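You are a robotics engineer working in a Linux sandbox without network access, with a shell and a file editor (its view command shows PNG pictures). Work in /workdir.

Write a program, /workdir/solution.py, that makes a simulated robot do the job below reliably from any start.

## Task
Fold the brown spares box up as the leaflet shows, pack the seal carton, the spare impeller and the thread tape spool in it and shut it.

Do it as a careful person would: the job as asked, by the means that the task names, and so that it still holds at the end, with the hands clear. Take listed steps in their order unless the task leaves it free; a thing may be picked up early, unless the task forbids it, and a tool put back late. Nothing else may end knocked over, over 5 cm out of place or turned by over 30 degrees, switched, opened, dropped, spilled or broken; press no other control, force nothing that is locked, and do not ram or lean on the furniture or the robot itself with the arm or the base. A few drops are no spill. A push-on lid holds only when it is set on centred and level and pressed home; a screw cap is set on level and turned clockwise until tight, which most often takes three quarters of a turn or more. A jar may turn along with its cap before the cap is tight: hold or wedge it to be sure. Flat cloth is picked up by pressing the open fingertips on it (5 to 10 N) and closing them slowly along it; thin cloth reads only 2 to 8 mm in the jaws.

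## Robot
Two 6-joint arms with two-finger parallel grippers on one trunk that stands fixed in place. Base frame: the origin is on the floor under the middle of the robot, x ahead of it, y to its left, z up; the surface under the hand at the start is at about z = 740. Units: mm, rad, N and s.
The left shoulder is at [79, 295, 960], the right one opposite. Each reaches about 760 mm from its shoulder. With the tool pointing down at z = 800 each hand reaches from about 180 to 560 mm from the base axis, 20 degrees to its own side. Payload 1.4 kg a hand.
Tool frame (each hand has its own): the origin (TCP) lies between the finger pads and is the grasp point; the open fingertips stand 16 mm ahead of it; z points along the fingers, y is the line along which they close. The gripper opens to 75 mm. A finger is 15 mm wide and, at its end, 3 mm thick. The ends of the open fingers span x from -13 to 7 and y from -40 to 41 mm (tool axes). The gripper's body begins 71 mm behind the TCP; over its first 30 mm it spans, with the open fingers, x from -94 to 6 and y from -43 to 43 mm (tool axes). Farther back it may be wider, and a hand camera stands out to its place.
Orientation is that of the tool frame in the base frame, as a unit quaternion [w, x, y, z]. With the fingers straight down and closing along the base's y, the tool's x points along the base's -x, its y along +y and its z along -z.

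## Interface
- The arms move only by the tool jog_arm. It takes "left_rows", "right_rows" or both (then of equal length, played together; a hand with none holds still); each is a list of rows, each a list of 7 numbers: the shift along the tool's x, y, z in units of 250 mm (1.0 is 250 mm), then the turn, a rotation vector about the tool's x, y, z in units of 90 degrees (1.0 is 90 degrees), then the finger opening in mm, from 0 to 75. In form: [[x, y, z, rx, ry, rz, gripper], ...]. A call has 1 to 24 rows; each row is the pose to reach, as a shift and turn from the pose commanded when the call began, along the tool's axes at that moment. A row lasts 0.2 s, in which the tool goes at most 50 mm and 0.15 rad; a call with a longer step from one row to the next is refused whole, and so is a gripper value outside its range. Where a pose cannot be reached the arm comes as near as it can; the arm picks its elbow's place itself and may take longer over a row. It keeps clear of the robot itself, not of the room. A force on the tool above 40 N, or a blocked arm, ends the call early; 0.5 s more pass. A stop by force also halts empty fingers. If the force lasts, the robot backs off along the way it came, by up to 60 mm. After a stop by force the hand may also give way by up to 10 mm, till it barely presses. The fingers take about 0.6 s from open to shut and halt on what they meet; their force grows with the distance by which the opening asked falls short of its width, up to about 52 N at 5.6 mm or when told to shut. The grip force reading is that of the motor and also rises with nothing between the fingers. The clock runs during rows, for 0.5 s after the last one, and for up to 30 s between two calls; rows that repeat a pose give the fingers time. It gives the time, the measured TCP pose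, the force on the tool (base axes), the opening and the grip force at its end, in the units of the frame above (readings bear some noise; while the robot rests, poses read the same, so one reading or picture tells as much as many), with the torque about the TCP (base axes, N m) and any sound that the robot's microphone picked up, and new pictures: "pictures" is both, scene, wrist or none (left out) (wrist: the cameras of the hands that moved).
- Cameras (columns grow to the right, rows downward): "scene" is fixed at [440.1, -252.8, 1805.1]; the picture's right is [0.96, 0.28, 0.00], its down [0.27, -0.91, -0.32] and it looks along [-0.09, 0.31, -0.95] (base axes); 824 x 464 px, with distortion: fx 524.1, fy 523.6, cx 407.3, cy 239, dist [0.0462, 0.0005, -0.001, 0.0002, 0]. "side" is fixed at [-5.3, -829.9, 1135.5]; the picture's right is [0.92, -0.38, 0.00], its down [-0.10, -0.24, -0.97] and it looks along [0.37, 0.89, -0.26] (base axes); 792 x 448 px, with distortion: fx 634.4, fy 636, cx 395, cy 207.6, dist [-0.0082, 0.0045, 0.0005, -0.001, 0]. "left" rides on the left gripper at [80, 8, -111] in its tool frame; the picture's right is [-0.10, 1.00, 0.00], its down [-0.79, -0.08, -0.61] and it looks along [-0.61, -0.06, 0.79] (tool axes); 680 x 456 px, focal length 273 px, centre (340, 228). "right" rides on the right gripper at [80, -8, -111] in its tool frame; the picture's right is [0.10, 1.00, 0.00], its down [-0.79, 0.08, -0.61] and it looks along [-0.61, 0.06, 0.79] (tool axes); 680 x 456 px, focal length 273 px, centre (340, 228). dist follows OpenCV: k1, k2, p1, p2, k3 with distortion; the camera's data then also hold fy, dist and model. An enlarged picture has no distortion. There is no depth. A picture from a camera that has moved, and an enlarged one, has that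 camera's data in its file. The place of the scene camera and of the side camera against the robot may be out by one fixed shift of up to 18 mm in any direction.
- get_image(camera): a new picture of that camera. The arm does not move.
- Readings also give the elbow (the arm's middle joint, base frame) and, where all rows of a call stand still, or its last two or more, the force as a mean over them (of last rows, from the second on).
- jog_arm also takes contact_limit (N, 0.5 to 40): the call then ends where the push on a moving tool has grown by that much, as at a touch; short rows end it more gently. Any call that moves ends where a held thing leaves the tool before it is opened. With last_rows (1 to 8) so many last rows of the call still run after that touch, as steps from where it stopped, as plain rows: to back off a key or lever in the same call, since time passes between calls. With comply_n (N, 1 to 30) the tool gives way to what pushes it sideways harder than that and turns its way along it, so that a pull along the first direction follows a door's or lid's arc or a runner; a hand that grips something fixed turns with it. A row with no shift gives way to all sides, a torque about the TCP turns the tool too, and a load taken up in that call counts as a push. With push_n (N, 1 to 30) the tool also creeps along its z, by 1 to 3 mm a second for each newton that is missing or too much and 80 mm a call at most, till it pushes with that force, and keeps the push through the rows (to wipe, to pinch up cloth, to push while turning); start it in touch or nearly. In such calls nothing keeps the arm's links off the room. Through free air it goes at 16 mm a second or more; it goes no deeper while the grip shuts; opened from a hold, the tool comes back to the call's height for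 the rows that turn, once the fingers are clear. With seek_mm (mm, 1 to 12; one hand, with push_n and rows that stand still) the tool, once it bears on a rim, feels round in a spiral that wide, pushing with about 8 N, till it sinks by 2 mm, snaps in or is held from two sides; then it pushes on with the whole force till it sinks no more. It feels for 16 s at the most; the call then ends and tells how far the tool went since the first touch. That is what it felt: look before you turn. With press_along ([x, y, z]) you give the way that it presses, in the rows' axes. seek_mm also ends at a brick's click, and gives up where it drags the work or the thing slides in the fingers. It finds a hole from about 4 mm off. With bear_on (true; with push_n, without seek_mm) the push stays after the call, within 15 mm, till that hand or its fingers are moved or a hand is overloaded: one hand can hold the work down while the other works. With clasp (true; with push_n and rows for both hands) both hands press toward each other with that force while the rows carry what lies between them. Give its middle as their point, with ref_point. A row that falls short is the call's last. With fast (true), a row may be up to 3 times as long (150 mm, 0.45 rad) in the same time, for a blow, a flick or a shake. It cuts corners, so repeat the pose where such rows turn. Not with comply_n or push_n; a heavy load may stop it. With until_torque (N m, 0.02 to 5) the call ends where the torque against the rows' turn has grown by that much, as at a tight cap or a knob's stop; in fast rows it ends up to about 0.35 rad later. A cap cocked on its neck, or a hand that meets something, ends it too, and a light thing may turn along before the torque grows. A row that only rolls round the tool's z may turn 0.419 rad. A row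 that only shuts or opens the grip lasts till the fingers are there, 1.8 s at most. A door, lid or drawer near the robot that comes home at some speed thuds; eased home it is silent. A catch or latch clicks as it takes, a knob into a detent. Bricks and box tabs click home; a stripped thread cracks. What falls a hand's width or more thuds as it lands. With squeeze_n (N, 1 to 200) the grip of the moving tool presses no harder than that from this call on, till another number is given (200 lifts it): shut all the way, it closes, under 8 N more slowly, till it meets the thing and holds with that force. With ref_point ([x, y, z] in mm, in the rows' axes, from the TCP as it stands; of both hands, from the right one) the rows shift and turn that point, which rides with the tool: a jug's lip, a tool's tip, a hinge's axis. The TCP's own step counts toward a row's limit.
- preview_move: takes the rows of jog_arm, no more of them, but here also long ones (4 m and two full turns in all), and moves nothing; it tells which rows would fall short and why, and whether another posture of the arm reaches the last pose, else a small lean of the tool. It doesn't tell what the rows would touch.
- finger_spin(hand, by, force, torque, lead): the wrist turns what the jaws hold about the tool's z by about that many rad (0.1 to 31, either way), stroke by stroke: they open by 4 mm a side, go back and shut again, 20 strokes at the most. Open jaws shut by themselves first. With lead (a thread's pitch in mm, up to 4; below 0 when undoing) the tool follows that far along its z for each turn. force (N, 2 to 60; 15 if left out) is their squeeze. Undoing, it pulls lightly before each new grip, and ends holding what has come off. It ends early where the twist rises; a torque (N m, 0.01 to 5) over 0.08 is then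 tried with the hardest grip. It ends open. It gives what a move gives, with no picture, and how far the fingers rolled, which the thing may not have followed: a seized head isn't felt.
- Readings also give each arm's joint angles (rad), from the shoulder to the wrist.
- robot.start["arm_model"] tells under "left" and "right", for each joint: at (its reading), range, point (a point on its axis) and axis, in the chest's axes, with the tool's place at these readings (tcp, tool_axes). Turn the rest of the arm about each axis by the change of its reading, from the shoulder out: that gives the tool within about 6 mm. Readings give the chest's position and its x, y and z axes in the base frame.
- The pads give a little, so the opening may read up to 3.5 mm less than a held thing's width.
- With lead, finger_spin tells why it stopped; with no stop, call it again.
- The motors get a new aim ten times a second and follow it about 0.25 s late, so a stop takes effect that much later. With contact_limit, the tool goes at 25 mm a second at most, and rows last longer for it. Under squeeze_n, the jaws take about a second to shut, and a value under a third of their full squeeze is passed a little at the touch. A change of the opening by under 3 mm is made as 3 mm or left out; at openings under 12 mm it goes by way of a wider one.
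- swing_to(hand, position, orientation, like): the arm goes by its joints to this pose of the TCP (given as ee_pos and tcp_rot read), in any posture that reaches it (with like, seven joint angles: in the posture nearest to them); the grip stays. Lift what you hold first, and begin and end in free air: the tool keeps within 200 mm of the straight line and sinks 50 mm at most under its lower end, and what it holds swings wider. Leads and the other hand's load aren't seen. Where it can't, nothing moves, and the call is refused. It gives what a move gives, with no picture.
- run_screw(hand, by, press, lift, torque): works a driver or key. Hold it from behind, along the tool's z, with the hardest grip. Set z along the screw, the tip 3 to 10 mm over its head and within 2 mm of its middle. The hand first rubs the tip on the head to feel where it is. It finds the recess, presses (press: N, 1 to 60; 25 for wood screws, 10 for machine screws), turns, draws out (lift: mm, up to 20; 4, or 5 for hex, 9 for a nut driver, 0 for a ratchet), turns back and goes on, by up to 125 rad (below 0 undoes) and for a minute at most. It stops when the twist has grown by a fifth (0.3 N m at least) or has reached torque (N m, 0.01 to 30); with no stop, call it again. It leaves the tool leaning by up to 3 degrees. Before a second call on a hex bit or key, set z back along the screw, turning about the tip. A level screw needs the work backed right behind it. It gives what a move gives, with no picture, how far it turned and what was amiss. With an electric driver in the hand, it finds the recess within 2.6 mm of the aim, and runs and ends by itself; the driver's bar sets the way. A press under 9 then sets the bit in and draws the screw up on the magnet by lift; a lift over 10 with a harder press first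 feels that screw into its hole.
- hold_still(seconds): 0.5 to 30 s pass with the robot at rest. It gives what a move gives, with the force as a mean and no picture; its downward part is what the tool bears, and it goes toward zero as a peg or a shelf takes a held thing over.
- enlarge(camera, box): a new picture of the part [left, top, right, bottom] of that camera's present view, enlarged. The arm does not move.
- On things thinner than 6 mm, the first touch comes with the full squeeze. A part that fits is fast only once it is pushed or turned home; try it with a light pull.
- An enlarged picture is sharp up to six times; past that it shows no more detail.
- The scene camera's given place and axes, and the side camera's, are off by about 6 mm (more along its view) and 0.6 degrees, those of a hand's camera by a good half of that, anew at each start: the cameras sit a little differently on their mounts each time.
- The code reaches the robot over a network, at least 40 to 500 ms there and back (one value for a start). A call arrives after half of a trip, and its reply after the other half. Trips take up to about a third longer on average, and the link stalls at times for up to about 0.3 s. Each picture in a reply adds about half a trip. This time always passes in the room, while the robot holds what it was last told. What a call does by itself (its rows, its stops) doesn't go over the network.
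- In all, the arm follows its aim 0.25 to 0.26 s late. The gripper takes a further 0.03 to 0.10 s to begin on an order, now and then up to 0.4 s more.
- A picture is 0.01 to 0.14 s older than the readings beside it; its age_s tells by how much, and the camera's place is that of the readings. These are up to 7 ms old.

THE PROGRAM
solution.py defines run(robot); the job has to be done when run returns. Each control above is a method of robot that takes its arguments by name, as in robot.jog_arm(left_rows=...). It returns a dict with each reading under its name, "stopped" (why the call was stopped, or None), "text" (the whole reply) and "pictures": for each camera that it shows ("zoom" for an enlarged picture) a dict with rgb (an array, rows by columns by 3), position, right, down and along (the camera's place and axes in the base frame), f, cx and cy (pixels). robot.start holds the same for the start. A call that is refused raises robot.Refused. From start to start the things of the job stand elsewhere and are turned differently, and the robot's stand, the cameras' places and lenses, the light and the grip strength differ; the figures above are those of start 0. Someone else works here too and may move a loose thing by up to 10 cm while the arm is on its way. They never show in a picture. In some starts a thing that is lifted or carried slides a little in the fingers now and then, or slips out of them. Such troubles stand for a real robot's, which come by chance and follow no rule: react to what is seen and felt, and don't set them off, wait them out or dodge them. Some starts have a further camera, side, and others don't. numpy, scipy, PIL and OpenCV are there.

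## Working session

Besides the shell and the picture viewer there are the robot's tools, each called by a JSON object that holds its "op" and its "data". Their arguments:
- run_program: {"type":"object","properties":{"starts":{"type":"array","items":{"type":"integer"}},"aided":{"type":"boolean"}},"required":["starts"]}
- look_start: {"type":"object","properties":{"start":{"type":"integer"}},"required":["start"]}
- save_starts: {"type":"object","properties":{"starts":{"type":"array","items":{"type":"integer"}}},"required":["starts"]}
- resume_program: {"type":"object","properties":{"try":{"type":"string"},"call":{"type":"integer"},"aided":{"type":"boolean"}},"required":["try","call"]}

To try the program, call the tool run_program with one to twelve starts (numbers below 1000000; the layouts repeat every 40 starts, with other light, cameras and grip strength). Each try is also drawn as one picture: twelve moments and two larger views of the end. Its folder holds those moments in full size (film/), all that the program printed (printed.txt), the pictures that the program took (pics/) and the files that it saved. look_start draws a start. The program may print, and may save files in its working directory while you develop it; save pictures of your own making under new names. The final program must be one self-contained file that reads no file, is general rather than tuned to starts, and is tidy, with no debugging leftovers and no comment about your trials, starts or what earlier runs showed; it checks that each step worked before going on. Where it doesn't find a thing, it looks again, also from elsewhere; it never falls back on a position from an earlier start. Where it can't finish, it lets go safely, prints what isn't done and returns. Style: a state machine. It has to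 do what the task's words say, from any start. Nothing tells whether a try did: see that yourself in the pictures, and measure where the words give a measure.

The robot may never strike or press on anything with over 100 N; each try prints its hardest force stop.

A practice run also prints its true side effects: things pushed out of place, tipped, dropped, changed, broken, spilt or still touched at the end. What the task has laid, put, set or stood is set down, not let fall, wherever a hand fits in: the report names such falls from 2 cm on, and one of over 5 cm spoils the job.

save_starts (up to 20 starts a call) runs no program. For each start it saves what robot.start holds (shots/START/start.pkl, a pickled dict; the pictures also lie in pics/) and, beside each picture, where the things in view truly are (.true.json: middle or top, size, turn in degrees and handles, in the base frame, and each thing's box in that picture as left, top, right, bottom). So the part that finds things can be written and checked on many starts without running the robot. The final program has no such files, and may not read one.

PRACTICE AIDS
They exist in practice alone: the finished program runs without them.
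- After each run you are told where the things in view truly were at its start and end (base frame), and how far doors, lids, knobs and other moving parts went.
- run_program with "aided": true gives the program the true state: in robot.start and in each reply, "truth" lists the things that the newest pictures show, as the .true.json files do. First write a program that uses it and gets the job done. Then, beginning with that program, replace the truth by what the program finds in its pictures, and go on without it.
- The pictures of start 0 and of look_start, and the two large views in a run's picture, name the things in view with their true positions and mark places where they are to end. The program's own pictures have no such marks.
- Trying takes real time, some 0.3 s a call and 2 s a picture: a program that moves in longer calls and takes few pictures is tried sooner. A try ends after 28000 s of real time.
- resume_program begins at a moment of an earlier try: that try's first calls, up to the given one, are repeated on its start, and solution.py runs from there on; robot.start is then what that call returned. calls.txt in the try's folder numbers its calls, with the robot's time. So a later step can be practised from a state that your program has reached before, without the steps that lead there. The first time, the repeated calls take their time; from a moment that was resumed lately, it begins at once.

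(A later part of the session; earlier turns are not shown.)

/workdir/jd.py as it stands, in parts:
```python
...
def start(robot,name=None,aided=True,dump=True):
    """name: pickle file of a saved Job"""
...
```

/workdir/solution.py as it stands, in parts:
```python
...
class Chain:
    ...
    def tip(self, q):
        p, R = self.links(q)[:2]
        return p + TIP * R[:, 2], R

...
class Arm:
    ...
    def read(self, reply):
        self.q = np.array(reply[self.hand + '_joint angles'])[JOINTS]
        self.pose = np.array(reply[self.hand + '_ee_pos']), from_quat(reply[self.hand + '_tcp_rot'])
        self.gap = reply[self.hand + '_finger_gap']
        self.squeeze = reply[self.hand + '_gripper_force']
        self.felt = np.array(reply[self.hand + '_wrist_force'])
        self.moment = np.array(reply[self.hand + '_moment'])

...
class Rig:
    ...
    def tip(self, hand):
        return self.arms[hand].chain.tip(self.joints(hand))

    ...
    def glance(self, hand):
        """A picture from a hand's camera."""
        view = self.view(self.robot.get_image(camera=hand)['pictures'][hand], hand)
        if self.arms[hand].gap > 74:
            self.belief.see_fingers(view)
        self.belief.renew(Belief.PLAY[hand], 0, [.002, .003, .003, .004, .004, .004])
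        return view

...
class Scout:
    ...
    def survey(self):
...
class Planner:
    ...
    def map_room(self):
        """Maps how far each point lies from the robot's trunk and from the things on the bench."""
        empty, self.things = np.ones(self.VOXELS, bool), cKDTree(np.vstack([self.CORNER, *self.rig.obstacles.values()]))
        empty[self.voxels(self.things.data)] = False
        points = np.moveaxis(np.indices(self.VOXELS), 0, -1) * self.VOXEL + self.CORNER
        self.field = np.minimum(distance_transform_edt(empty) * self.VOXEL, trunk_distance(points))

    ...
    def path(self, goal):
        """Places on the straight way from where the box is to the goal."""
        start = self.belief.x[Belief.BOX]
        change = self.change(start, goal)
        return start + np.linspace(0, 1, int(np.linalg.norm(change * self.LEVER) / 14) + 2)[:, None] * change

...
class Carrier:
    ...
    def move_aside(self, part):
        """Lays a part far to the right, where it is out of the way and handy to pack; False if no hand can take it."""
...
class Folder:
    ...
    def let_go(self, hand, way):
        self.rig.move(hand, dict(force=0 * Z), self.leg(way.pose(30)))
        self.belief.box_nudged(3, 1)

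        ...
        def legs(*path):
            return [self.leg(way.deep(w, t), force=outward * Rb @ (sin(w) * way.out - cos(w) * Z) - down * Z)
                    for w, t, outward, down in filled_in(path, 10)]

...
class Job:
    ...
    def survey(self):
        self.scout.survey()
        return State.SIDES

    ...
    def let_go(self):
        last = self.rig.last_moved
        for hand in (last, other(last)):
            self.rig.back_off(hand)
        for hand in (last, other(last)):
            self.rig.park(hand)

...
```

```bash
cd /workdir && cat dev.py && grep -h "picked" -A1 runs/09[2-4]*/log.txt runs/08[89]*/log.txt | cut -c1-330 | head -40
```

```text
from core import *
import pickle,glob
np.set_printoptions(precision=1,suppress=True,linewidth=200)
SH={'left side':'L','right side':'R','front wall':'F','wall top':'T','inner wall':'I','back wall':'B','lid':'lid','lid flap':'flap','left front ear':'LF','right front ear':'RF','left back ear':'LB','right back ear':'RB','left lid wing':'LW','right lid wing':'RW'}
def things(r):
    t=r['truth']; t=t['things'] if isinstance(t,dict) else t
    return {x['name']:x for x in t}
class Dev:
    """truth helpers"""
    def __init__(s,rig,aided=True): s.rig=rig; s.ang={}; s.said={}; s.n=0; s.th={}; s.cams={}; s.aided=aided
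    def upd(s):
        for cam in('scene','side'):
            try: r=s.rig.robot.get_image(camera=cam)
            except Exception: continue
            s.cams[cam]=r['pictures'][cam]; d=things(r); s.th.update(d)
            for n,x in d.items():
                if 'now' in x and n[17:] in SH: s.ang[SH[n[17:]]]=round(x['now'],1)
    def loc(s,p): Rb,tb=s.rig.belief.box(); return Rb.T@(p-tb)
    def say(s,t,h=None,pic=None):
        s.upd(); Rb,tb=s.rig.belief.box()
        for n in('seal carton','spare impeller','thread tape spool'):
            if n in s.th and n in t: x=s.th[n]; t+=f" true {x['centre']} yaw {x['yaw']} tilt {x['tilt']} inbox {s.loc(np.array(x['centre']))}"
        ch={k:v for k,v in s.ang.items() if abs(v-s.said.get(k,0))>.9}; s.said.update(ch); b=s.th['brown spares box']; Rb=s.rig.belief.box()[0]
        a=s.rig.arms.get(h); snd=[l for l in s.rig.reply['text'].split('\n') if 'sound' in l or 'heard' in l]
        print(t,ch,[int(x) for x in b['centre'][:2]],b['yaw'],*(['tilt',b['tilt'],b['centre'][2]] if b['tilt'] else []),*([f"{s.loc(s.rig.tip(h)[0])} F{Rb.T@a.felt} g{a.gap}/{a.squeeze}"] if h else []),*([f'hold {s.rig.arms[other(h)].felt[2]}'] if h and s.rig.arms[other(h)].force.any() else []))
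        if pic: s.pic(*pic)
    def pic(s,at=(0,0,30),half=130,cam='side'):
        Rb,tb=s.rig.belief.box(); P=s.cams[cam]; d=Rb@np.array(at,float)+tb-P['position']; z=d@P['along']; u=P['cx']+P['f']*(d@P['right'])/z; v=P['cy']+P['f']*(d@P['down'])/z
        w=half*P['f']/z; H,W=P['rgb'].shape[:2]; hh=w*H/W; u=np.clip(u,w,W-w); v=np.clip(v,hh,H-hh)
        r=s.rig.robot.enlarge(camera=cam,box=[int(u-w),int(v-hh),int(u+w),int(v+hh)]); cv2.imwrite(f'e{s.n:02d}_{cam}.png',r['pictures']['zoom']['rgb'][...,::-1]); s.n+=1
    def fit(s,v=None):
        v=v or s.rig.last_view; im=np.clip(v.rgb[...,::-1]*(110/v.rgb.mean())**.7,0,255).astype('u1'); im[v.hidden>0]//=2
        if hasattr(v,'fit'):
            for u,g in zip(*v.fit[1:]): cv2.circle(im,tuple(u.round().astype(int).tolist()),1,(0,255,255) if g else (0,0,255),-1)
        cv2.imwrite(f'e{s.n:02d}_fit.png',im); s.n+=1
    def seed(s):
        b=s.th['brown spares box']; B=s.rig.belief; B.renew(B.BOX,[*b['centre'][:2],rad(b['yaw'])],[2,2,.01]); B.expect(.5,**s.ang)
        for n in('seal carton','spare impeller','thread tape spool'):
            if n in s.th: s.rig.obstacles[n]=shell([-28,-28,-12],[28,28,12])+s.th[n]['centre']
    def leaflet(s,c,yaw): P=shell([-210,-96,-133],[210,96,133],8); P=np.array([(x,-96+192*t,-133+266*t) for x in range(-210,211,14) for t in np.linspace(0,1,24)]); s.rig.obstacles['leaflet']=P@turn(Z,rad(yaw)).T+c
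    def save(s,name):
        r=s.rig; print('SAVE',name,'call',r.robot.n); rob=r.robot; r.robot=None; lv=r.__dict__.pop('last_view',None); rp=r.reply; r.reply={k:v for k,v in rp.items() if k!='pictures'}
        pickle.dump((r,rob.n,s.ang,s.th,s.said),open(f'/workdir/state/{name}.pkl','wb')); r.robot=rob; r.last_view=lv
class Count:
    def __init__(s,robot,n=0): s.robot=robot; s.n=n; s.start=robot.start; s.Refused=robot.Refused
    def __getattr__(s,k):
        f=getattr(s.robot,k)
        def g(**kw):
            s.n+=1; r=f(**kw)
            odd=[l for l in r.get('text','').split('\n') if l and not l.startswith(('left_','right_','chest','time','left joints','right joints','stops so far'))] if k not in('get_image','enlarge') and type(s.robot).__name__!='Fake' else []
            if odd: print('  #',s.n,' | '.join(odd)[:260])
            return r
        return g
_see=Belief.see_box; _n=[0]
def see_box(self,view,*a,**k):
    before=pickle.dumps(self); f=_see(self,view,*a,**k)
    if DUMP[0] and getattr(view,'dumped',0)==0:
        view.dumped=1; v=object.__new__(View); v.__dict__={k:x for k,x in view.__dict__.items() if k not in('brown','red','light','blue','card','fit')}
        if f<.9: pickle.dump((before,v,f),open(f'look{_n[0]:03d}{"" if f else "X"}.pkl','wb')); print(f'  (look{_n[0]:03d} {view.camera} {f:.2f})')
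        _n[0]+=1
    return f
DUMP=[False]; Belief.see_box=see_box
def load_look(fn):
    b,v,f=pickle.load(open(fn,'rb')); w=View(dict(rgb=v.rgb,right=v.axes[0],down=v.axes[1],along=v.axes[2],position=v.place,f=1,cx=0,cy=0),v.camera); w.__dict__.update(v.__dict__); b=pickle.loads(b); w.hide_shelf(*b.camera(w)); return b,w,f
def draw(v):
    im=np.clip(v.rgb[...,::-1]*(110/v.rgb.mean())**.7,0,255).astype('u1'); im[v.hidden>0]//=2
    if hasattr(v,'fit'):
        for u,g in zip(*v.fit[1:]): cv2.circle(im,tuple(u.round().astype(int).tolist()),1,(0,255,255) if g else (0,0,255),-1)
    return im

def remask(v,gap=None):
    pass

_settle=Rig.settle
def settle(self,hand,*a,**k):
    arm=self.arms[hand]; n=self.robot.n; e=lambda: self.tip(hand)[0]-arm.chain.tip(self.aim(hand))[0]
    e0=e(); _settle(self,hand,*a,**k)
    if DUMP[0] and np.linalg.norm(e())>1.6: print('  settle',e0,'->',e(),self.robot.n-n,'calls; trim',arm.trim*1e3)
Rig.settle=settle
 picked spare impeller [ 354.8 -169.8] 90 24 true [355.0, -183.0, 751.0] yaw 112.0 tilt 0 inbox [-346.2 -338.7   11. ] {} [453, 284] 35.0 [-337.5 -326.6    0.2] F[-0.7 -0.7 -0.5] g50.8/16.9
  settle [-0.4  1.9 -2. ] -> [-2.2  0.8 -0.3] 6 calls; trim [5.6 2.1 2.4 3.9 2.  0. ]
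--
 picked seal carton [296.7 -68.5] 180 0 true [301.0, -81.0, 752.0] yaw -96.0 tilt 0 inbox [-332.2 -224.1   12. ] {} [453, 284] 35.0 [-327.3 -216.5    2.5] F[ 0.1 -0.2  1.4] g54.6/16.4
 put seal carton [-52.   8.   0.] true [404.0, 260.0, 755.0] yaw -56.0 tilt 1 inbox [-48.7  -8.2  15. ] {} [453, 283] 35.0 [-50.5   9.1   6.5] F[-0.6  0.9  3.8] g54.6/16.0
--
 picked thread tape spool [476.1 -43.2] 90 24 true [480.0, -58.0, 749.0] yaw -36.0 tilt 0 inbox [-174.3 -310.1    9. ] {} [453, 283] 35.0 [-168.9 -296.6    4.1] F[-1.3  4.   0.8] g52.1/16.4
  settle [0.2 1.5 0.9] -> [ 1.5 -0.5  1.1] 6 calls; trim [ 2.4 -9.8 -1.8  0.  -0.4  0. ]
--
 picked spare impeller [ 547.9 -185.7] 105 24 true [544.0, -195.0, 751.0] yaw -108.0 tilt 0 inbox [  59.5 -358.2   11. ] {} [401, 133] 13.0 [  64.1 -349.5    0.1] F[-0.1 -1.   1.2] g51.0/17.6
  settle [-2.6  0.2  1.5] -> [ 1.9 -1.   0.7] 6 calls; trim [-1.4 -3.7 -6.7  6.3  1.1  0. ]
--
 picked seal carton [ 313.2 -202.7] 180 15 true [306.0, -209.0, 752.0] yaw -73.0 tilt 0 inbox [-172.6 -315.    12. ] {} [401, 133] 13.0 [-160.  -311.6    2.9] F[-1.6 -0.4  3.1] g54.6/15.9
  settle [-1.9 -0.2  1.7] -> [-0.4 -2.2 -0.3] 6 calls; trim [-1.1 -8.8 -1.2 -2.   1.8  0. ]
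--
 picked thread tape spool [ 400.4 -339.5] 90 24 true [392.0, -341.0, 749.0] yaw 55.0 tilt 0 inbox [ -95.8 -428.6    9. ] {} [379, 93] 13.0 [ -88.  -429.9    2.6] F[0.8 1.  4.1] g52.2/20.3
  settle [ 3.8  2.1 11.3] -> [4.4 2.9 5.1] 6 calls; trim [  2.6  25.   22.4  25.  -18.5   0. ]
--
 picked spare impeller [621.8 -47.3] 195 35 true [624.0, -55.0, 751.0] yaw -101.0 tilt 0 inbox [ 107.5 -374.5   11. ] {'RB': 88.0} [400, 253] 19.0 [ 107.6 -367.7    1. ] F[-0.1  0.4  1.3] g50.7/16.3
== PACK call 837 t=1972 box (395,260,20)
--
 picked spare impeller [ 324.7 -359.9] 45 24 true [327.0, -366.0, 751.0] yaw -84.0 tilt 0 inbox [-224.8 -499.2   11. ] {} [361, 177] 20.0 [-224.9 -493.     3.1] F[ 0.5 -0.2  3. ] g51.0/16.5
 put spare impeller [-3. 10.  0.] true [355.0, 185.0, 754.0] yaw 85.0 tilt 0 inbox [-4.8  4.9 14. ] {} [361, 177] 20.0 [-2.4 10.5  5.9] F[-2.2 -2.5  2.1] g51.0/16.9
--
 picked seal carton [ 473.6 -168.8] 180 15 true [477.0, -173.0, 752.0] yaw -99.0 tilt 0 inbox [ -27.6 -349.8   12. ] {} [378, 158] 20.0 [ -27.9 -344.     1.4] F[-0.3 -0.4  1.4] g54.6/17.0
 put seal carton [-52.  -4.   0.] true [334.0, 137.0, 756.0] yaw -70.0 tilt 1 inbox [-51.4  -8.6  16. ] {} [378, 158] 20.0 [-50.3  -4.3   5.2] F[-0.  -0.9  1. ] g54.6/17.3
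--
 picked thread tape spool [ 575.1 -138.1] 180 24 true [578.0, -141.0, 749.0] yaw 11.0 tilt 0 inbox [  90.4 -317.3    9. ] {} [377, 117] 20.0 [  93.  -312.4    7.1] F[-0.6 -0.7  1.1] g52.0/16.1
  settle [ 3.5  5.1 14.1] -> [4.4 6.4 7.4] 6 calls; trim [ 1.9 25.  25.  25.   2.3  0. ]
--
 picked spare impeller [468.9 -81.5] 105 24 true [476.0, -79.0, 751.0] yaw -96.0 tilt 0 inbox [-135.4 -308.9   11. ] {'RB': 88.2} [460, 260] 28.0 [-141.2 -310.1    3.5] F[-0.9  2.   0.3] g50.9/17.6
 put spare impeller [-3.  24.4  0. ] true [445.0, 280.0, 755.0] yaw 81.0 tilt 1 inbox [-0.3 25.1 15. ] {} [460, 260] 28.0 [-3.  25.   6.8] F[-0.3 -0.4  3.4] g50.9/17.6
--
 picked seal carton [ 486.3 -163. ] 180 24 true [492.0, -160.0, 752.0] yaw -97.0 tilt 0 inbox [ -84.4 -360.9   12. ] {} [402, 202] 28.0 [ -90.7 -361.     2. ] F[-0.9 -0.3  1.1] g54.6/16.6
  settle [0.1 0.7 1.7] -> [-0.2 -1.   1.5] 6 calls; trim [-0.  -2.2 -4.5  4.2  1.3  0. ]
--
 picked spare impeller [338.1 -80.5] 15 0 true [339.0, -82.0, 751.0] yaw 172.0 tilt 0 inbox [-191.9 -321.8   11. ] {} [436, 276] 16.0 [-189.8 -323.     1.7] F[-1.  -1.9  2.1] g51.0/18.1
 put spare impeller [-3. 28.  0.] true [426.0, 302.0, 755.0] yaw -97.0 tilt 1 inbox [-4.  25.5 15. ] {'RB': 88.0} [436, 276] 16.0 [-2.1 28.8  3.4] F[-0.4  0.3  2.8] g50.8/17.9
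--
 picked seal carton [419.8 -61.1] 180 15 true [419.0, -62.0, 752.0] yaw -112.0 tilt 0 inbox [-110.3 -322.5   12. ] {} [436, 276] 16.0 [-108.9 -322.6    2.1] F[-1.3  1.4  2.1] g54.5/16.3
```

```bash
cd /workdir && sed -n 1,20p core.py && sed -n 186,320p core.py && sed -n 436,628p core.py
```

```text
import re
from contextlib import suppress
from itertools import product

import cv2
import numpy as np
from scipy.ndimage import map_coordinates
from scipy.spatial import cKDTree
from scipy.spatial.transform import Rotation

HANDS = ('left', 'right')
BENCH = 740.0
SHELF_FRONT, SHELF_END, SHELF_BOTTOM, SHELF_TOP = 158, 420, 815, 869        # of the robot's trunk
X, Y, Z = np.eye(3)
rad, deg = np.radians, np.degrees


class Trouble(Exception):
    """A step did not go as planned."""


FINGER = fill([(6, 16), (-5, 16), (-47, -27), (-67, -39), (-95, -47), (-95, -54), (6, -54)], 6)
FINGER_THICKNESS = np.interp(-FINGER[:, 1], [-16, 10, 53], [2, 7, 23])
HAND_BODY = np.vstack([
    shell([-95, -42, -85], [8, 42, -54], 14), shell([75, -22, -133], [103, 22, -103], 14),
    shell([-20, -8, -128], [75, 8, -114], 16),
    [(-43 + 30 * np.cos(a), 30 * np.sin(a), z) for a in np.arange(0, 6.2, .52) for z in range(-150, -84, 16)]])
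BALL = np.array([[np.sqrt(1 - z * z) * np.cos(2.4 * i), np.sqrt(1 - z * z) * np.sin(2.4 * i), z]
                 for i, z in enumerate(np.linspace(-.96, .96, 24))])


def other(hand):
    return HANDS[hand == 'left']


def hand_points(gap):
    """The hand's surface in the tool frame."""
    fingers = [np.c_[FINGER[:, 0], side * (gap / 2 + k * FINGER_THICKNESS), FINGER[:, 1]]
               for side in (-1, 1) for k in (0, 1)]
    return np.vstack(fingers + [HAND_BODY])


def trunk_distance(points):
    """How far points lie from the robot's trunk and its shelf."""
    x, z = points[..., 0], points[..., 2]
    shelf = np.hypot(np.maximum(x - SHELF_FRONT, 0), z - np.clip(z, SHELF_BOTTOM, SHELF_TOP))
    return np.minimum(shelf, np.where(z < SHELF_BOTTOM + 5, x - 70, 99))


class Chain:
    """Kinematics of one arm."""

    def __init__(self, start, hand):
        model, chest = start['arm_model'][hand], np.array(start['chest position'])
        self.q0 = np.array(model['at'])[JOINTS]
        self.low, self.high = np.array(model['range'])[JOINTS].T
        self.points = np.array(model['point'])[JOINTS] + chest
        self.axes = [unit(a) for a in np.array(model['axis'])[JOINTS]]
        self.p0 = np.array(model['tcp']) + chest
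        self.R0 = Rotation.from_matrix(np.array(model['tool_axes']).T).as_matrix()
        p, _, points, axes = self.links(np.array([0, 0, 0, 0, np.pi / 2, 0]))      # the arm stretched straight up
        self.foot, self.sign = points[0], np.sign(axes[0, 2])
        self.shoulder, self.upper, self.fore = np.diff(points[:4, 2] + 1j * points[:4, 0])
        self.wrist_length = points[4, 2] - points[3, 2]
        self.hand_length = np.array([p[0] - points[5, 0], 0, p[2] + TIP - points[4, 2]])

    def links(self, q):
        """The TCP's place and orientation, and the joints' places and axes."""
        R, t, points, axes = np.eye(3), np.zeros(3), [], []
        for point, axis, angle in zip(self.points, self.axes, q - self.q0):
            points.append(R @ point + t)
            axes.append(R @ axis)
            R = R @ turn(axis, angle)
            t = points[-1] - R @ point
        return R @ self.p0 + t, R @ self.R0, np.array(points), np.array(axes)

    def tip(self, q):
        p, R = self.links(q)[:2]
        return p + TIP * R[:, 2], R

    def inverse(self, tip, R, offsets=0):
        """Joint angles that put the fingertips there, and how far they stay from their limits; takes stacks, too."""
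        x, z = R[..., 0], R[..., 2]
        wrist = tip - R @ self.hand_length - self.foot
        heading = np.arctan2(wrist[..., 1], wrist[..., 0])
        ahead = np.stack([np.cos(heading), np.sin(heading), 0 * heading], -1)
        normal = np.cross(Z, ahead)
        pitch = np.arctan2((z * ahead).sum(-1), z[..., 2]) % (2 * np.pi)
        fifth = np.cross(normal, z)
        roll = np.arctan2((x * np.cross(z, fifth)).sum(-1), (x * fifth).sum(-1))
        end = wrist[..., 2] + 1j * (wrist * ahead).sum(-1) - self.shoulder - self.wrist_length * np.exp(1j * pitch)
        upper, fore = abs(self.upper), abs(self.fore)
        cosine = (abs(end) ** 2 - upper ** 2 - fore ** 2) / (2 * upper * fore)
        elbow = np.arccos(np.clip(cosine, -1, 1)) - np.angle(self.fore / self.upper)
        lift = np.angle(end / (self.upper + self.fore * np.exp(1j * elbow)))
        side = np.arcsin(np.clip((z * normal).sum(-1), -1, 1))
        q = np.stack([self.sign * heading, lift, elbow, pitch - lift - elbow,
                      np.pi / 2 - self.sign * side, self.sign * roll], -1)
        room = np.minimum(q - offsets - self.low, self.high - q + offsets) * [1.5, 1.5, 1.5, 1.5, 1.5, 2.5]
        return q, np.minimum(room.min(-1), 2 * (0.995 - abs(cosine)))

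    def solve(self, tip, R, margin=0.0, offsets=0):
        q, room = self.inverse(tip, R, offsets)
        return q if room > margin else None

    def torques(self, q, force, at):
        """Joint torques of gravity, and those that make the point `at` push with `force`."""
        p, R, points, axes = self.links(q)
        centres = np.vstack([(points[1:5] + points[2:6]) / 2, p + R @ [-30, 0, -100]])
        weights = 9.81 * np.array([1.4, 1.0, .45, .4, .9])
        gravity = [0] + [-np.cross(axes[j], weights[j - 1:] @ (centres[j - 1:] - points[j]))[2] for j in range(1, 6)]
        return np.array(gravity) / 1000, np.cross(axes, at - points) @ force / 1000

    def surface(self, q, gap, radii=LINKS[:3]):
        """Points on the hand and on the links behind it."""
        p, R, points, _ = self.links(q)
        out = [hand_points(gap) @ R.T + p]
        for a, b, radius in zip(points[::-1], points[-2::-1], radii):
            out += [a + (b - a) * t + radius * BALL for t in np.linspace(0, 1, int(np.linalg.norm(b - a) / 30) + 2)]
        return np.vstack(out)


class Arm:
    """What one arm was last told and what it reads."""

    def __init__(self, start, hand):
        self.hand, self.chain = hand, Chain(start, hand)
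        self.sense = np.zeros(6)        # the way in which each joint last moved
        self.trim = np.zeros(6)         # what it was found to stay short of its command, beyond its friction
        self.eased = 1                  # the share of the force asked for that its joints bear
        self.load = None                # points on the part that it carries, in the tool frame
        self.read(start)
        self.rest()

    def read(self, reply):
        self.q = np.array(reply[self.hand + '_joint angles'])[JOINTS]
        self.pose = np.array(reply[self.hand + '_ee_pos']), from_quat(reply[self.hand + '_tcp_rot'])
        self.gap = reply[self.hand + '_finger_gap']
        self.squeeze = reply[self.hand + '_gripper_force']
        self.felt = np.array(reply[self.hand + '_wrist_force'])
        self.moment = np.array(reply[self.hand + '_moment'])

    def rest(self):
        """The command is about the pose that was read, as at the start and after a stop."""
        self.command, self.exact, self.grip = self.pose, False, self.gap if self.load is None else 0
        self.aim, self.force = None, np.zeros(3)

    def bend(self, q, force, at):
        """What the links turn beyond their motors, and what the motors give way to the force."""
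        gravity, load = self.chain.torques(q, force, at)
        return FLEX * (gravity - [0, 8, -5, -1, 0, 0] - load) - BACKLASH * self.sense, load / STIFFNESS


# ---------------------------------------------------------------- pictures



class Belief:
    """A Kalman filter for the joints' offsets, the cameras' mounts, the box's place and its creases' angles."""

    OFFSET = {'left': slice(0, 6), 'right': slice(6, 12)}
    PLAY = {'left': slice(12, 18), 'right': slice(18, 24)}
    MOUNT = {'left': slice(24, 30), 'right': slice(30, 36), 'scene': slice(36, 42)}
    BOX = slice(42, 45)
    CREASE = {name: 45 + i for i, name in enumerate(NAMES[1:])}
    AT_FIRST = np.r_[rad([1.2, 1.2, 1.2, 2.2, 2, 2.2] * 2), [1e-4] * 12, [3, 3, 4.5, .007, .007, .007] * 2,
                     12, 12, 14, [.011] * 3, 300, 300, 3, [.1] * 14]
    SLACK = np.r_[[.008] * 12, [0] * 12, [1.5, 1.5, 1.5, .004, .004, .004] * 3, 4, 4, .015, [2] * 14]    # for doubt in the model
    CREEP = np.r_[[0] * 45, [.5] * 14]
    APEXES = np.array([[5.7, -39.55, 16.5], [5.7, 39.55, 16.5]])

    def __init__(self):
        self.x, self.P = np.zeros(59), np.diag(self.AT_FIRST ** 2)

    def forget(self):
        self.renew(slice(None), 0, self.AT_FIRST)

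    def doubt_calibration(self):
        self.P = self.P + np.diag(self.AT_FIRST * (np.arange(59) < self.BOX.start) / 2) ** 2

    def renew(self, index, value, spread):
        """Forgets what was known about some entries."""
        self.x[index] = value
        self.P[index, :] = 0
        self.P[:, index] = 0
        index = np.arange(len(self.x))[index]
        self.P[index, index] = np.square(spread)

    def expect(self, spread=8, **angles):
        for name, angle in angles.items():
            self.renew(self.CREASE[name], angle, spread)

    def box_nudged(self, shift=6, angle=2):
        self.P[self.BOX, self.BOX] += np.diag([shift, shift, rad(angle)]) ** 2

    def offsets(self, hand, x=None):
        x = self.x if x is None else x
        return x[self.OFFSET[hand]] + x[self.PLAY[hand]]

    def box(self, x=None):
        bx, by, yaw = (self.x if x is None else x)[self.BOX]
        return turn(Z, yaw), np.array([bx, by, BENCH])

    def angles(self, x=None):
        x = self.x if x is None else x
        return {name: x[i] for name, i in self.CREASE.items()}

    def spread(self, name):
        return np.sqrt(self.P[self.CREASE[name], self.CREASE[name]])

    def camera(self, view, x=None):
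        """The true place and axes of a view's camera."""
        x = self.x if x is None else x
        mount = x[self.MOUNT[view.camera]]
        if view.camera == 'scene':
            return view.place + mount[:3], view.axes @ exp_rot(mount[3:]).T
        p, R = view.chain.links(view.q + self.offsets(view.camera, x))[:2]
        return p + R @ (view.mount + mount[:3]), view.mount_axes @ (R @ exp_rot(mount[3:])).T

    def jacobian(self, measure, x, entries):
        base, J = measure(x), None
        for i in entries:
            moved = x.copy()
            step = 1e-3 * np.sqrt(self.P[i, i]) + 1e-7
            moved[i] += step
            J = np.zeros((len(base), len(x))) if J is None else J
            J[:, i] = (measure(moved) - base) / step
        return base, J

    def posterior(self, J, weights, P):
        return np.linalg.solve(np.eye(len(P)) + P @ (J.T * weights) @ J, P)

    def update(self, measure, seen, noise, entries, gate=4):
        """Takes in a measurement unless it is too unlikely."""
        base, J = self.jacobian(measure, self.x, entries)
        error = seen - base
        if error @ np.linalg.solve(J @ self.P @ J.T + noise ** 2 * np.eye(len(error)), error) > gate ** 2:
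            return False
        self.P = self.posterior(J, noise ** -2, self.P)
        self.x = self.x + self.P @ J.T @ error / noise ** 2
        return True

    def see_fingers(self, view):
        """The open fingertips show how the camera sits on the hand."""
        index = self.MOUNT[view.camera]

        def measure(x):
            return view.pixels(self.APEXES, view.mount + x[index][:3], view.mount_axes @ exp_rot(x[index][3:]).T).ravel()

        seen = [view.finger_apex(near) for near in measure(self.x).reshape(2, 2)]
        return all(s is not None for s in seen) and self.update(
            measure, np.ravel(seen), 0.8, range(index.start, index.stop))

    def rim_pixels(self, view, x, panel, points):
        Rb, tb = self.box(x)
        poses = list(panel_poses(self.angles(x)).values())
        R, t = np.array([p[0] for p in poses])[panel], np.array([p[1] for p in poses])[panel]
        return view.pixels((np.einsum('nij,nj->ni', R, points) + t) @ Rb.T + tb, *self.camera(view, x))

    def silhouette(self, view, x):
        """Rim points at which the card should stand against something else, with their picture normals."""
        (Rb, tb), (place, axes), poses = self.box(x), self.camera(view, x), panel_poses(self.angles(x))
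        eye, panel = Rb.T @ (place - tb), RIM[:, 0].astype(int)
        R, t = (np.array([p[k] for p in poses.values()])[panel] for k in (0, 1))
        out, up = np.einsum('nij,nj->ni', R[:, :, :2], RIM[:, 3:]), R[:, :, 2]
        rays = np.einsum('nij,nj->ni', R[:, :, :2], RIM[:, 1:3]) + t + up * CARD / 2 - eye
        face = np.where((rays * out).sum(1) * (rays * up).sum(1) < 0, 1, -1)[:, None]
        points, rays = np.c_[RIM[:, 1:3], (1 + face) * CARD / 2], rays + face * up * CARD / 2
        across, depth = np.cross(rays, np.cross(out, up)), rays @ Rb.T @ axes[2]
        across *= (np.sign((across * (out + face * up)).sum(1)) * np.maximum(depth / view.focal[0], .6)
                   / (np.linalg.norm(across, axis=1) + 1e-9))[:, None]
        pixels, beside = (view.pixels((eye + r) @ Rb.T + tb, place, axes) for r in (rays, rays + across))
        along = view.pixels((eye + rays + np.cross(out, up)) @ Rb.T + tb, place, axes) - pixels
        normals = along[:, ::-1] * [1, -1] / (np.linalg.norm(along, axis=1, keepdims=True) + 1e-9)
        normals *= np.sign((normals * (beside - pixels)).sum(1))[:, None]
        keep = (depth > 30) & (np.linalg.norm(along, axis=1) * depth > .3 * view.focal[0]) & (pixels > 6).all(1) & (pixels < np.array(view.hidden.shape[::-1]) - 7).all(1)
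        keep[keep] = view.hidden[tuple(pixels[keep].astype(int).T[::-1])] == 0
        for k, wanted in ((-2, panel), (2.5, -1), (5, -1)):
            keep[keep] = first_hit(poses, eye, (rays + k * across)[keep]) == np.broadcast_to(wanted, keep.shape)[keep]
        return panel[keep], points[keep], pixels[keep], normals[keep], view.focal[0] / depth[keep]

    def see_box(self, view, start=None):
        """Fits the card's outline to a picture, from another place if one is given; gives the share of the outline that was found."""
        parts = [self.MOUNT[view.camera], self.BOX]
        if view.camera in HANDS:
            parts += [self.OFFSET[view.camera], self.PLAY[view.camera]]
        entries = [i for s in parts for i in range(s.start, s.stop)] + list(self.CREASE.values())
        x, widest, loose = self.x.copy(), None, self.P + np.diag(self.SLACK ** 2)
        x[self.BOX] = x[self.BOX] if start is None else start
        for reach in (40, 25, 14, 8, 5, 3, 3):
            panel, points, pixels, normals, scale = self.silhouette(view, x)
            if len(panel) < 15:
                return 0
            J = self.jacobian(lambda y: (self.rim_pixels(view, y, panel, points) * normals).sum(1), x, entries)[1]
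            widest = widest or max(8, 3 * np.sqrt(np.percentile((J @ loose * J).sum(1), 90)))
            reach = int(min(reach, widest))
            shift, sharp = view.seek(pixels, normals, reach)
            found = sharp > max(5, .3 * np.percentile(sharp, 70))
            noise, seen, guess = np.maximum(max(reach / 5, .6), .4 * scale), shift + J @ (x - self.x), x - self.x
            for width in (4, 2, 1, 1, 1):
                weights = found / (1 + ((seen - J @ guess) / (noise * width)) ** 2) ** 2 / (6 * noise ** 2)
                guess = self.posterior(J, weights, loose) @ J.T @ (weights * seen)
            x = self.x + guess
        left, leeway = seen - J @ guess, np.maximum(2, 1.3 * scale)
        good = found & (np.abs(left) < leeway) | view.card_ends(pixels, normals * (leeway[:, None] + .5))
        view.fit = panel, pixels, good
        P = self.posterior(J, weights, self.P + np.diag((self.SLACK / 12) ** 2))
        change = P @ J.T @ (weights * seen)
        surprise = weights @ (seen * (seen - J @ change) - left ** 2)
        view.far = surprise  # dev
        if good.sum() < 25 or good.mean() < .7 or start is not None and surprise > 30:
            return 0
        self.x, self.P = self.x + change, (P + P.T) / 2
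        return good.mean()

    def find_box(self, view, reach=(112, 112, rad(38)), steps=(14, 3)):
        """Searches a picture for the box within reach of where it was, then fits its outline."""
        (Rb, tb), (place, axes), poses = self.box(), self.camera(view), panel_poses(self.angles())
        eye, ground = Rb.T @ (place - tb), np.insert(np.moveaxis(np.mgrid[-220:221:11., -260:361:11.], 0, -1), 2, 0, -1)
        covered = (first_hit(poses, eye, ground.reshape(-1, 3) - eye) >= 0).reshape(ground.shape[:2])
        outside = ground[(cv2.dilate(covered.astype('u1'), np.ones((3, 3))) > 0) & ~covered]
        inside = panel_points(self.angles())
        best = view.match(view.card, inside[::len(inside) // 170], outside, self.x[self.BOX], reach, steps, place, axes)
        before, found = (self.x.copy(), self.P.copy()), self.see_box(view, best)
        if not found:       # it is not the camera that is off: the box has been moved
            self.renew(self.BOX, best, [8, 8, rad(2.5)])
            found = self.see_box(view)
        if not found:
            self.x, self.P = before
        return found

    def explain(self, views, guesses=({},), enough=.94):
        """Takes that guess of crease angles with which the box best suits some pictures; searches for the box if need be."""
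        before, best = (self.x, self.P + np.diag(self.CREEP ** 2)), (0, self.x, self.P)
        for search, guess in product((False, True), guesses):
            if best[0] > (.86 if search else enough):
                break
            self.x, self.P = before[0].copy(), before[1].copy()
            self.expect(**guess)
            found = np.mean([self.find_box(view) if search and view is views[0] else self.see_box(view) for view in views])
            if found > best[0] + .02:
                best = found, self.x, self.P
        _, self.x, self.P = best
        return best[0]


# ---------------------------------------------------------------- moving and looking
```

```bash
cd /workdir && cat > t_pick.py <<'EOF'
import sys; sys.path.insert(0,'/workdir')
from jd import *
import contextlib
def run(robot):
    J,d=start(robot,dump=False)
    with open('log.txt','w',buffering=1) as f,contextlib.redirect_stdout(f):
        J.scout.survey()
        C=J.folder.carrier; J.folder.planner.map_room(); rig=J.rig
        orig=rig.move
        def move(hand,*legs,**o):
            if o.get('squeeze_n')==rig.PART_SQUEEZE and len(legs)==2:
                orig(hand,legs[0],dict(rows=2)); t=rig.tip(hand)[0]
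                v=rig.glance(hand); cv2.imwrite(f'e{d.n:02d}_a.png',v.rgb[...,::-1]); print('  at',t,'aim',legs[0]['tip'],rig.arms[hand].felt)
                for dz in (3,6,9,12):
                    orig(hand,dict(tip=legs[0]['tip']-dz*Z,step=2),dict(rows=2)); print('   dz',dz,rig.tip(hand)[0]-legs[0]['tip'],rig.arms[hand].felt)
                v=rig.glance(hand); cv2.imwrite(f'e{d.n:02d}_b.png',v.rgb[...,::-1])
                orig(hand,legs[1],**o)
                v=rig.glance(hand); cv2.imwrite(f'e{d.n:02d}_c.png',v.rgb[...,::-1]); d.n+=1
            else: orig(hand,*legs,**o)
        rig.move=move
        for part in J.scout.parts:
            try: print(part.name,part.place,C.move_aside(part))
            except Trouble as t: print('TROUBLE',t); J.let_go()
    print(open('log.txt').read()[-100:])
EOF
cp t_pick.py solution.py; python - <<'EOF'
import json,glob,numpy as np
for s in range(40):
    d=json.load(open(glob.glob(f'/workdir/shots/{s}/pics/*scene.true.json')[0])); d=d['things'] if isinstance(d,dict) else d
    o=[]
    for x in d:
        if x['name'] in('seal carton','spare impeller','thread tape spool'):
            c=np.array(x['centre'][:2]); o.append(f"{x['name'].split()[-1][:4]} {c.astype(int)} r{np.linalg.norm(c-(60,-300)):.0f}")
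    print(s,'  '.join(o))
EOF
```

```text
0 cart [ 472 -227] r418  impe [375 -80] r384  spoo [ 511 -104] r492
1 cart [ 306 -259] r249  impe [ 434 -185] r391  spoo [ 574 -170] r530
2 cart [ 387 -149] r360  impe [ 560 -182] r514  spoo [ 431 -344] r374
3 cart [512  16] r552  impe [ 319 -114] r319  spoo [ 477 -163] r439
4 cart [ 351 -108] r349  impe [ 495 -154] r459  spoo [ 377 -282] r318
5 cart [ 563 -234] r507  impe [ 564 -322] r504  spoo [ 379 -316] r319
6 cart [ 429 -142] r401  impe [524 -93] r508  spoo [ 310 -111] r313
7 cart [ 356 -176] r321  impe [ 417 -258] r359  spoo [ 559 -146] r522
8 cart [404 -82] r407  impe [ 283 -108] r294  spoo [533 -60] r530
9 cart [ 544 -282] r484  impe [ 428 -281] r368  spoo [ 641 -167] r596
10 cart [ 253 -260] r197  impe [ 469 -253] r412  spoo [ 620 -203] r568
11 cart [301 -77] r328  impe [ 355 -182] r318  spoo [480 -58] r485
12 cart [ 372 -157] r343  impe [ 493 -242] r437  spoo [380 -46] r409
13 cart [ 405 -351] r349  impe [ 544 -158] r504  spoo [ 392 -239] r338
14 cart [588 -73] r575  impe [ 418 -307] r358  spoo [ 494 -139] r463
15 cart [ 326 -178] r293  impe [ 545 -195] r496  spoo [ 392 -341] r335
16 cart [ 424 -114] r409  impe [623 -53] r615  spoo [ 578 -142] r542
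17 cart [ 492 -160] r454  impe [474 -79] r469  spoo [711 -24] r707
18 cart [406  11] r465  impe [557 -11] r575  spoo [ 622 -150] r582
19 cart [ 427 -164] r391  impe [ 626 -105] r599  spoo [ 395 -289] r335
20 cart [ 444 -282] r384  impe [ 439 -189] r395  spoo [ 626 -231] r570
21 cart [ 531 -127] r502  impe [ 320 -154] r298  spoo [ 411 -160] r378
22 cart [ 209 -237] r162  impe [ 352 -373] r301  spoo [ 541 -218] r488
23 cart [ 529 -100] r510  impe [600   0] r618  spoo [ 344 -114] r339
24 cart [261   5] r365  impe [ 258 -147] r250  spoo [ 493 -109] r473
25 cart [419 -62] r431  impe [338 -80] r355  spoo [ 380 -208] r333
26 cart [ 426 -248] r370  impe [ 584 -271] r525  spoo [ 306 -141] r293
27 cart [328 -12] r393  impe [425 -43] r446  spoo [535 109] r627
28 cart [ 373 -238] r319  impe [699 -93] r672  spoo [ 667 -221] r612
29 cart [ 505 -199] r456  impe [391 -98] r388  spoo [367  20] r443
30 cart [398 -28] r434  impe [ 440 -151] r408  spoo [747 -68] r725
31 cart [ 406 -158] r374  impe [ 485 -219] r433  spoo [ 742 -187] r691
32 cart [ 254 -113] r269  impe [ 467 -233] r412  spoo [ 358 -181] r321
33 cart [ 344 -324] r285  impe [ 305 -170] r277  spoo [ 520 -201] r471
34 cart [ 339 -192] r299  impe [ 602 -216] r548  spoo [ 447 -262] r389
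35 cart [416 -35] r444  impe [607 -60] r597  spoo [617  40] r653
36 cart [619 -72] r604  impe [ 430 -107] r417  spoo [ 615 -207] r563
37 cart [ 604 -244] r547  impe [ 487 -196] r439  spoo [ 328 -241] r274
38 cart [ 455 -198] r408  impe [ 343 -190] r304  spoo [ 672 -174] r625
39 cart [ 354 -123] r343  impe [515 -71] r509  spoo [ 687 -180] r638
```

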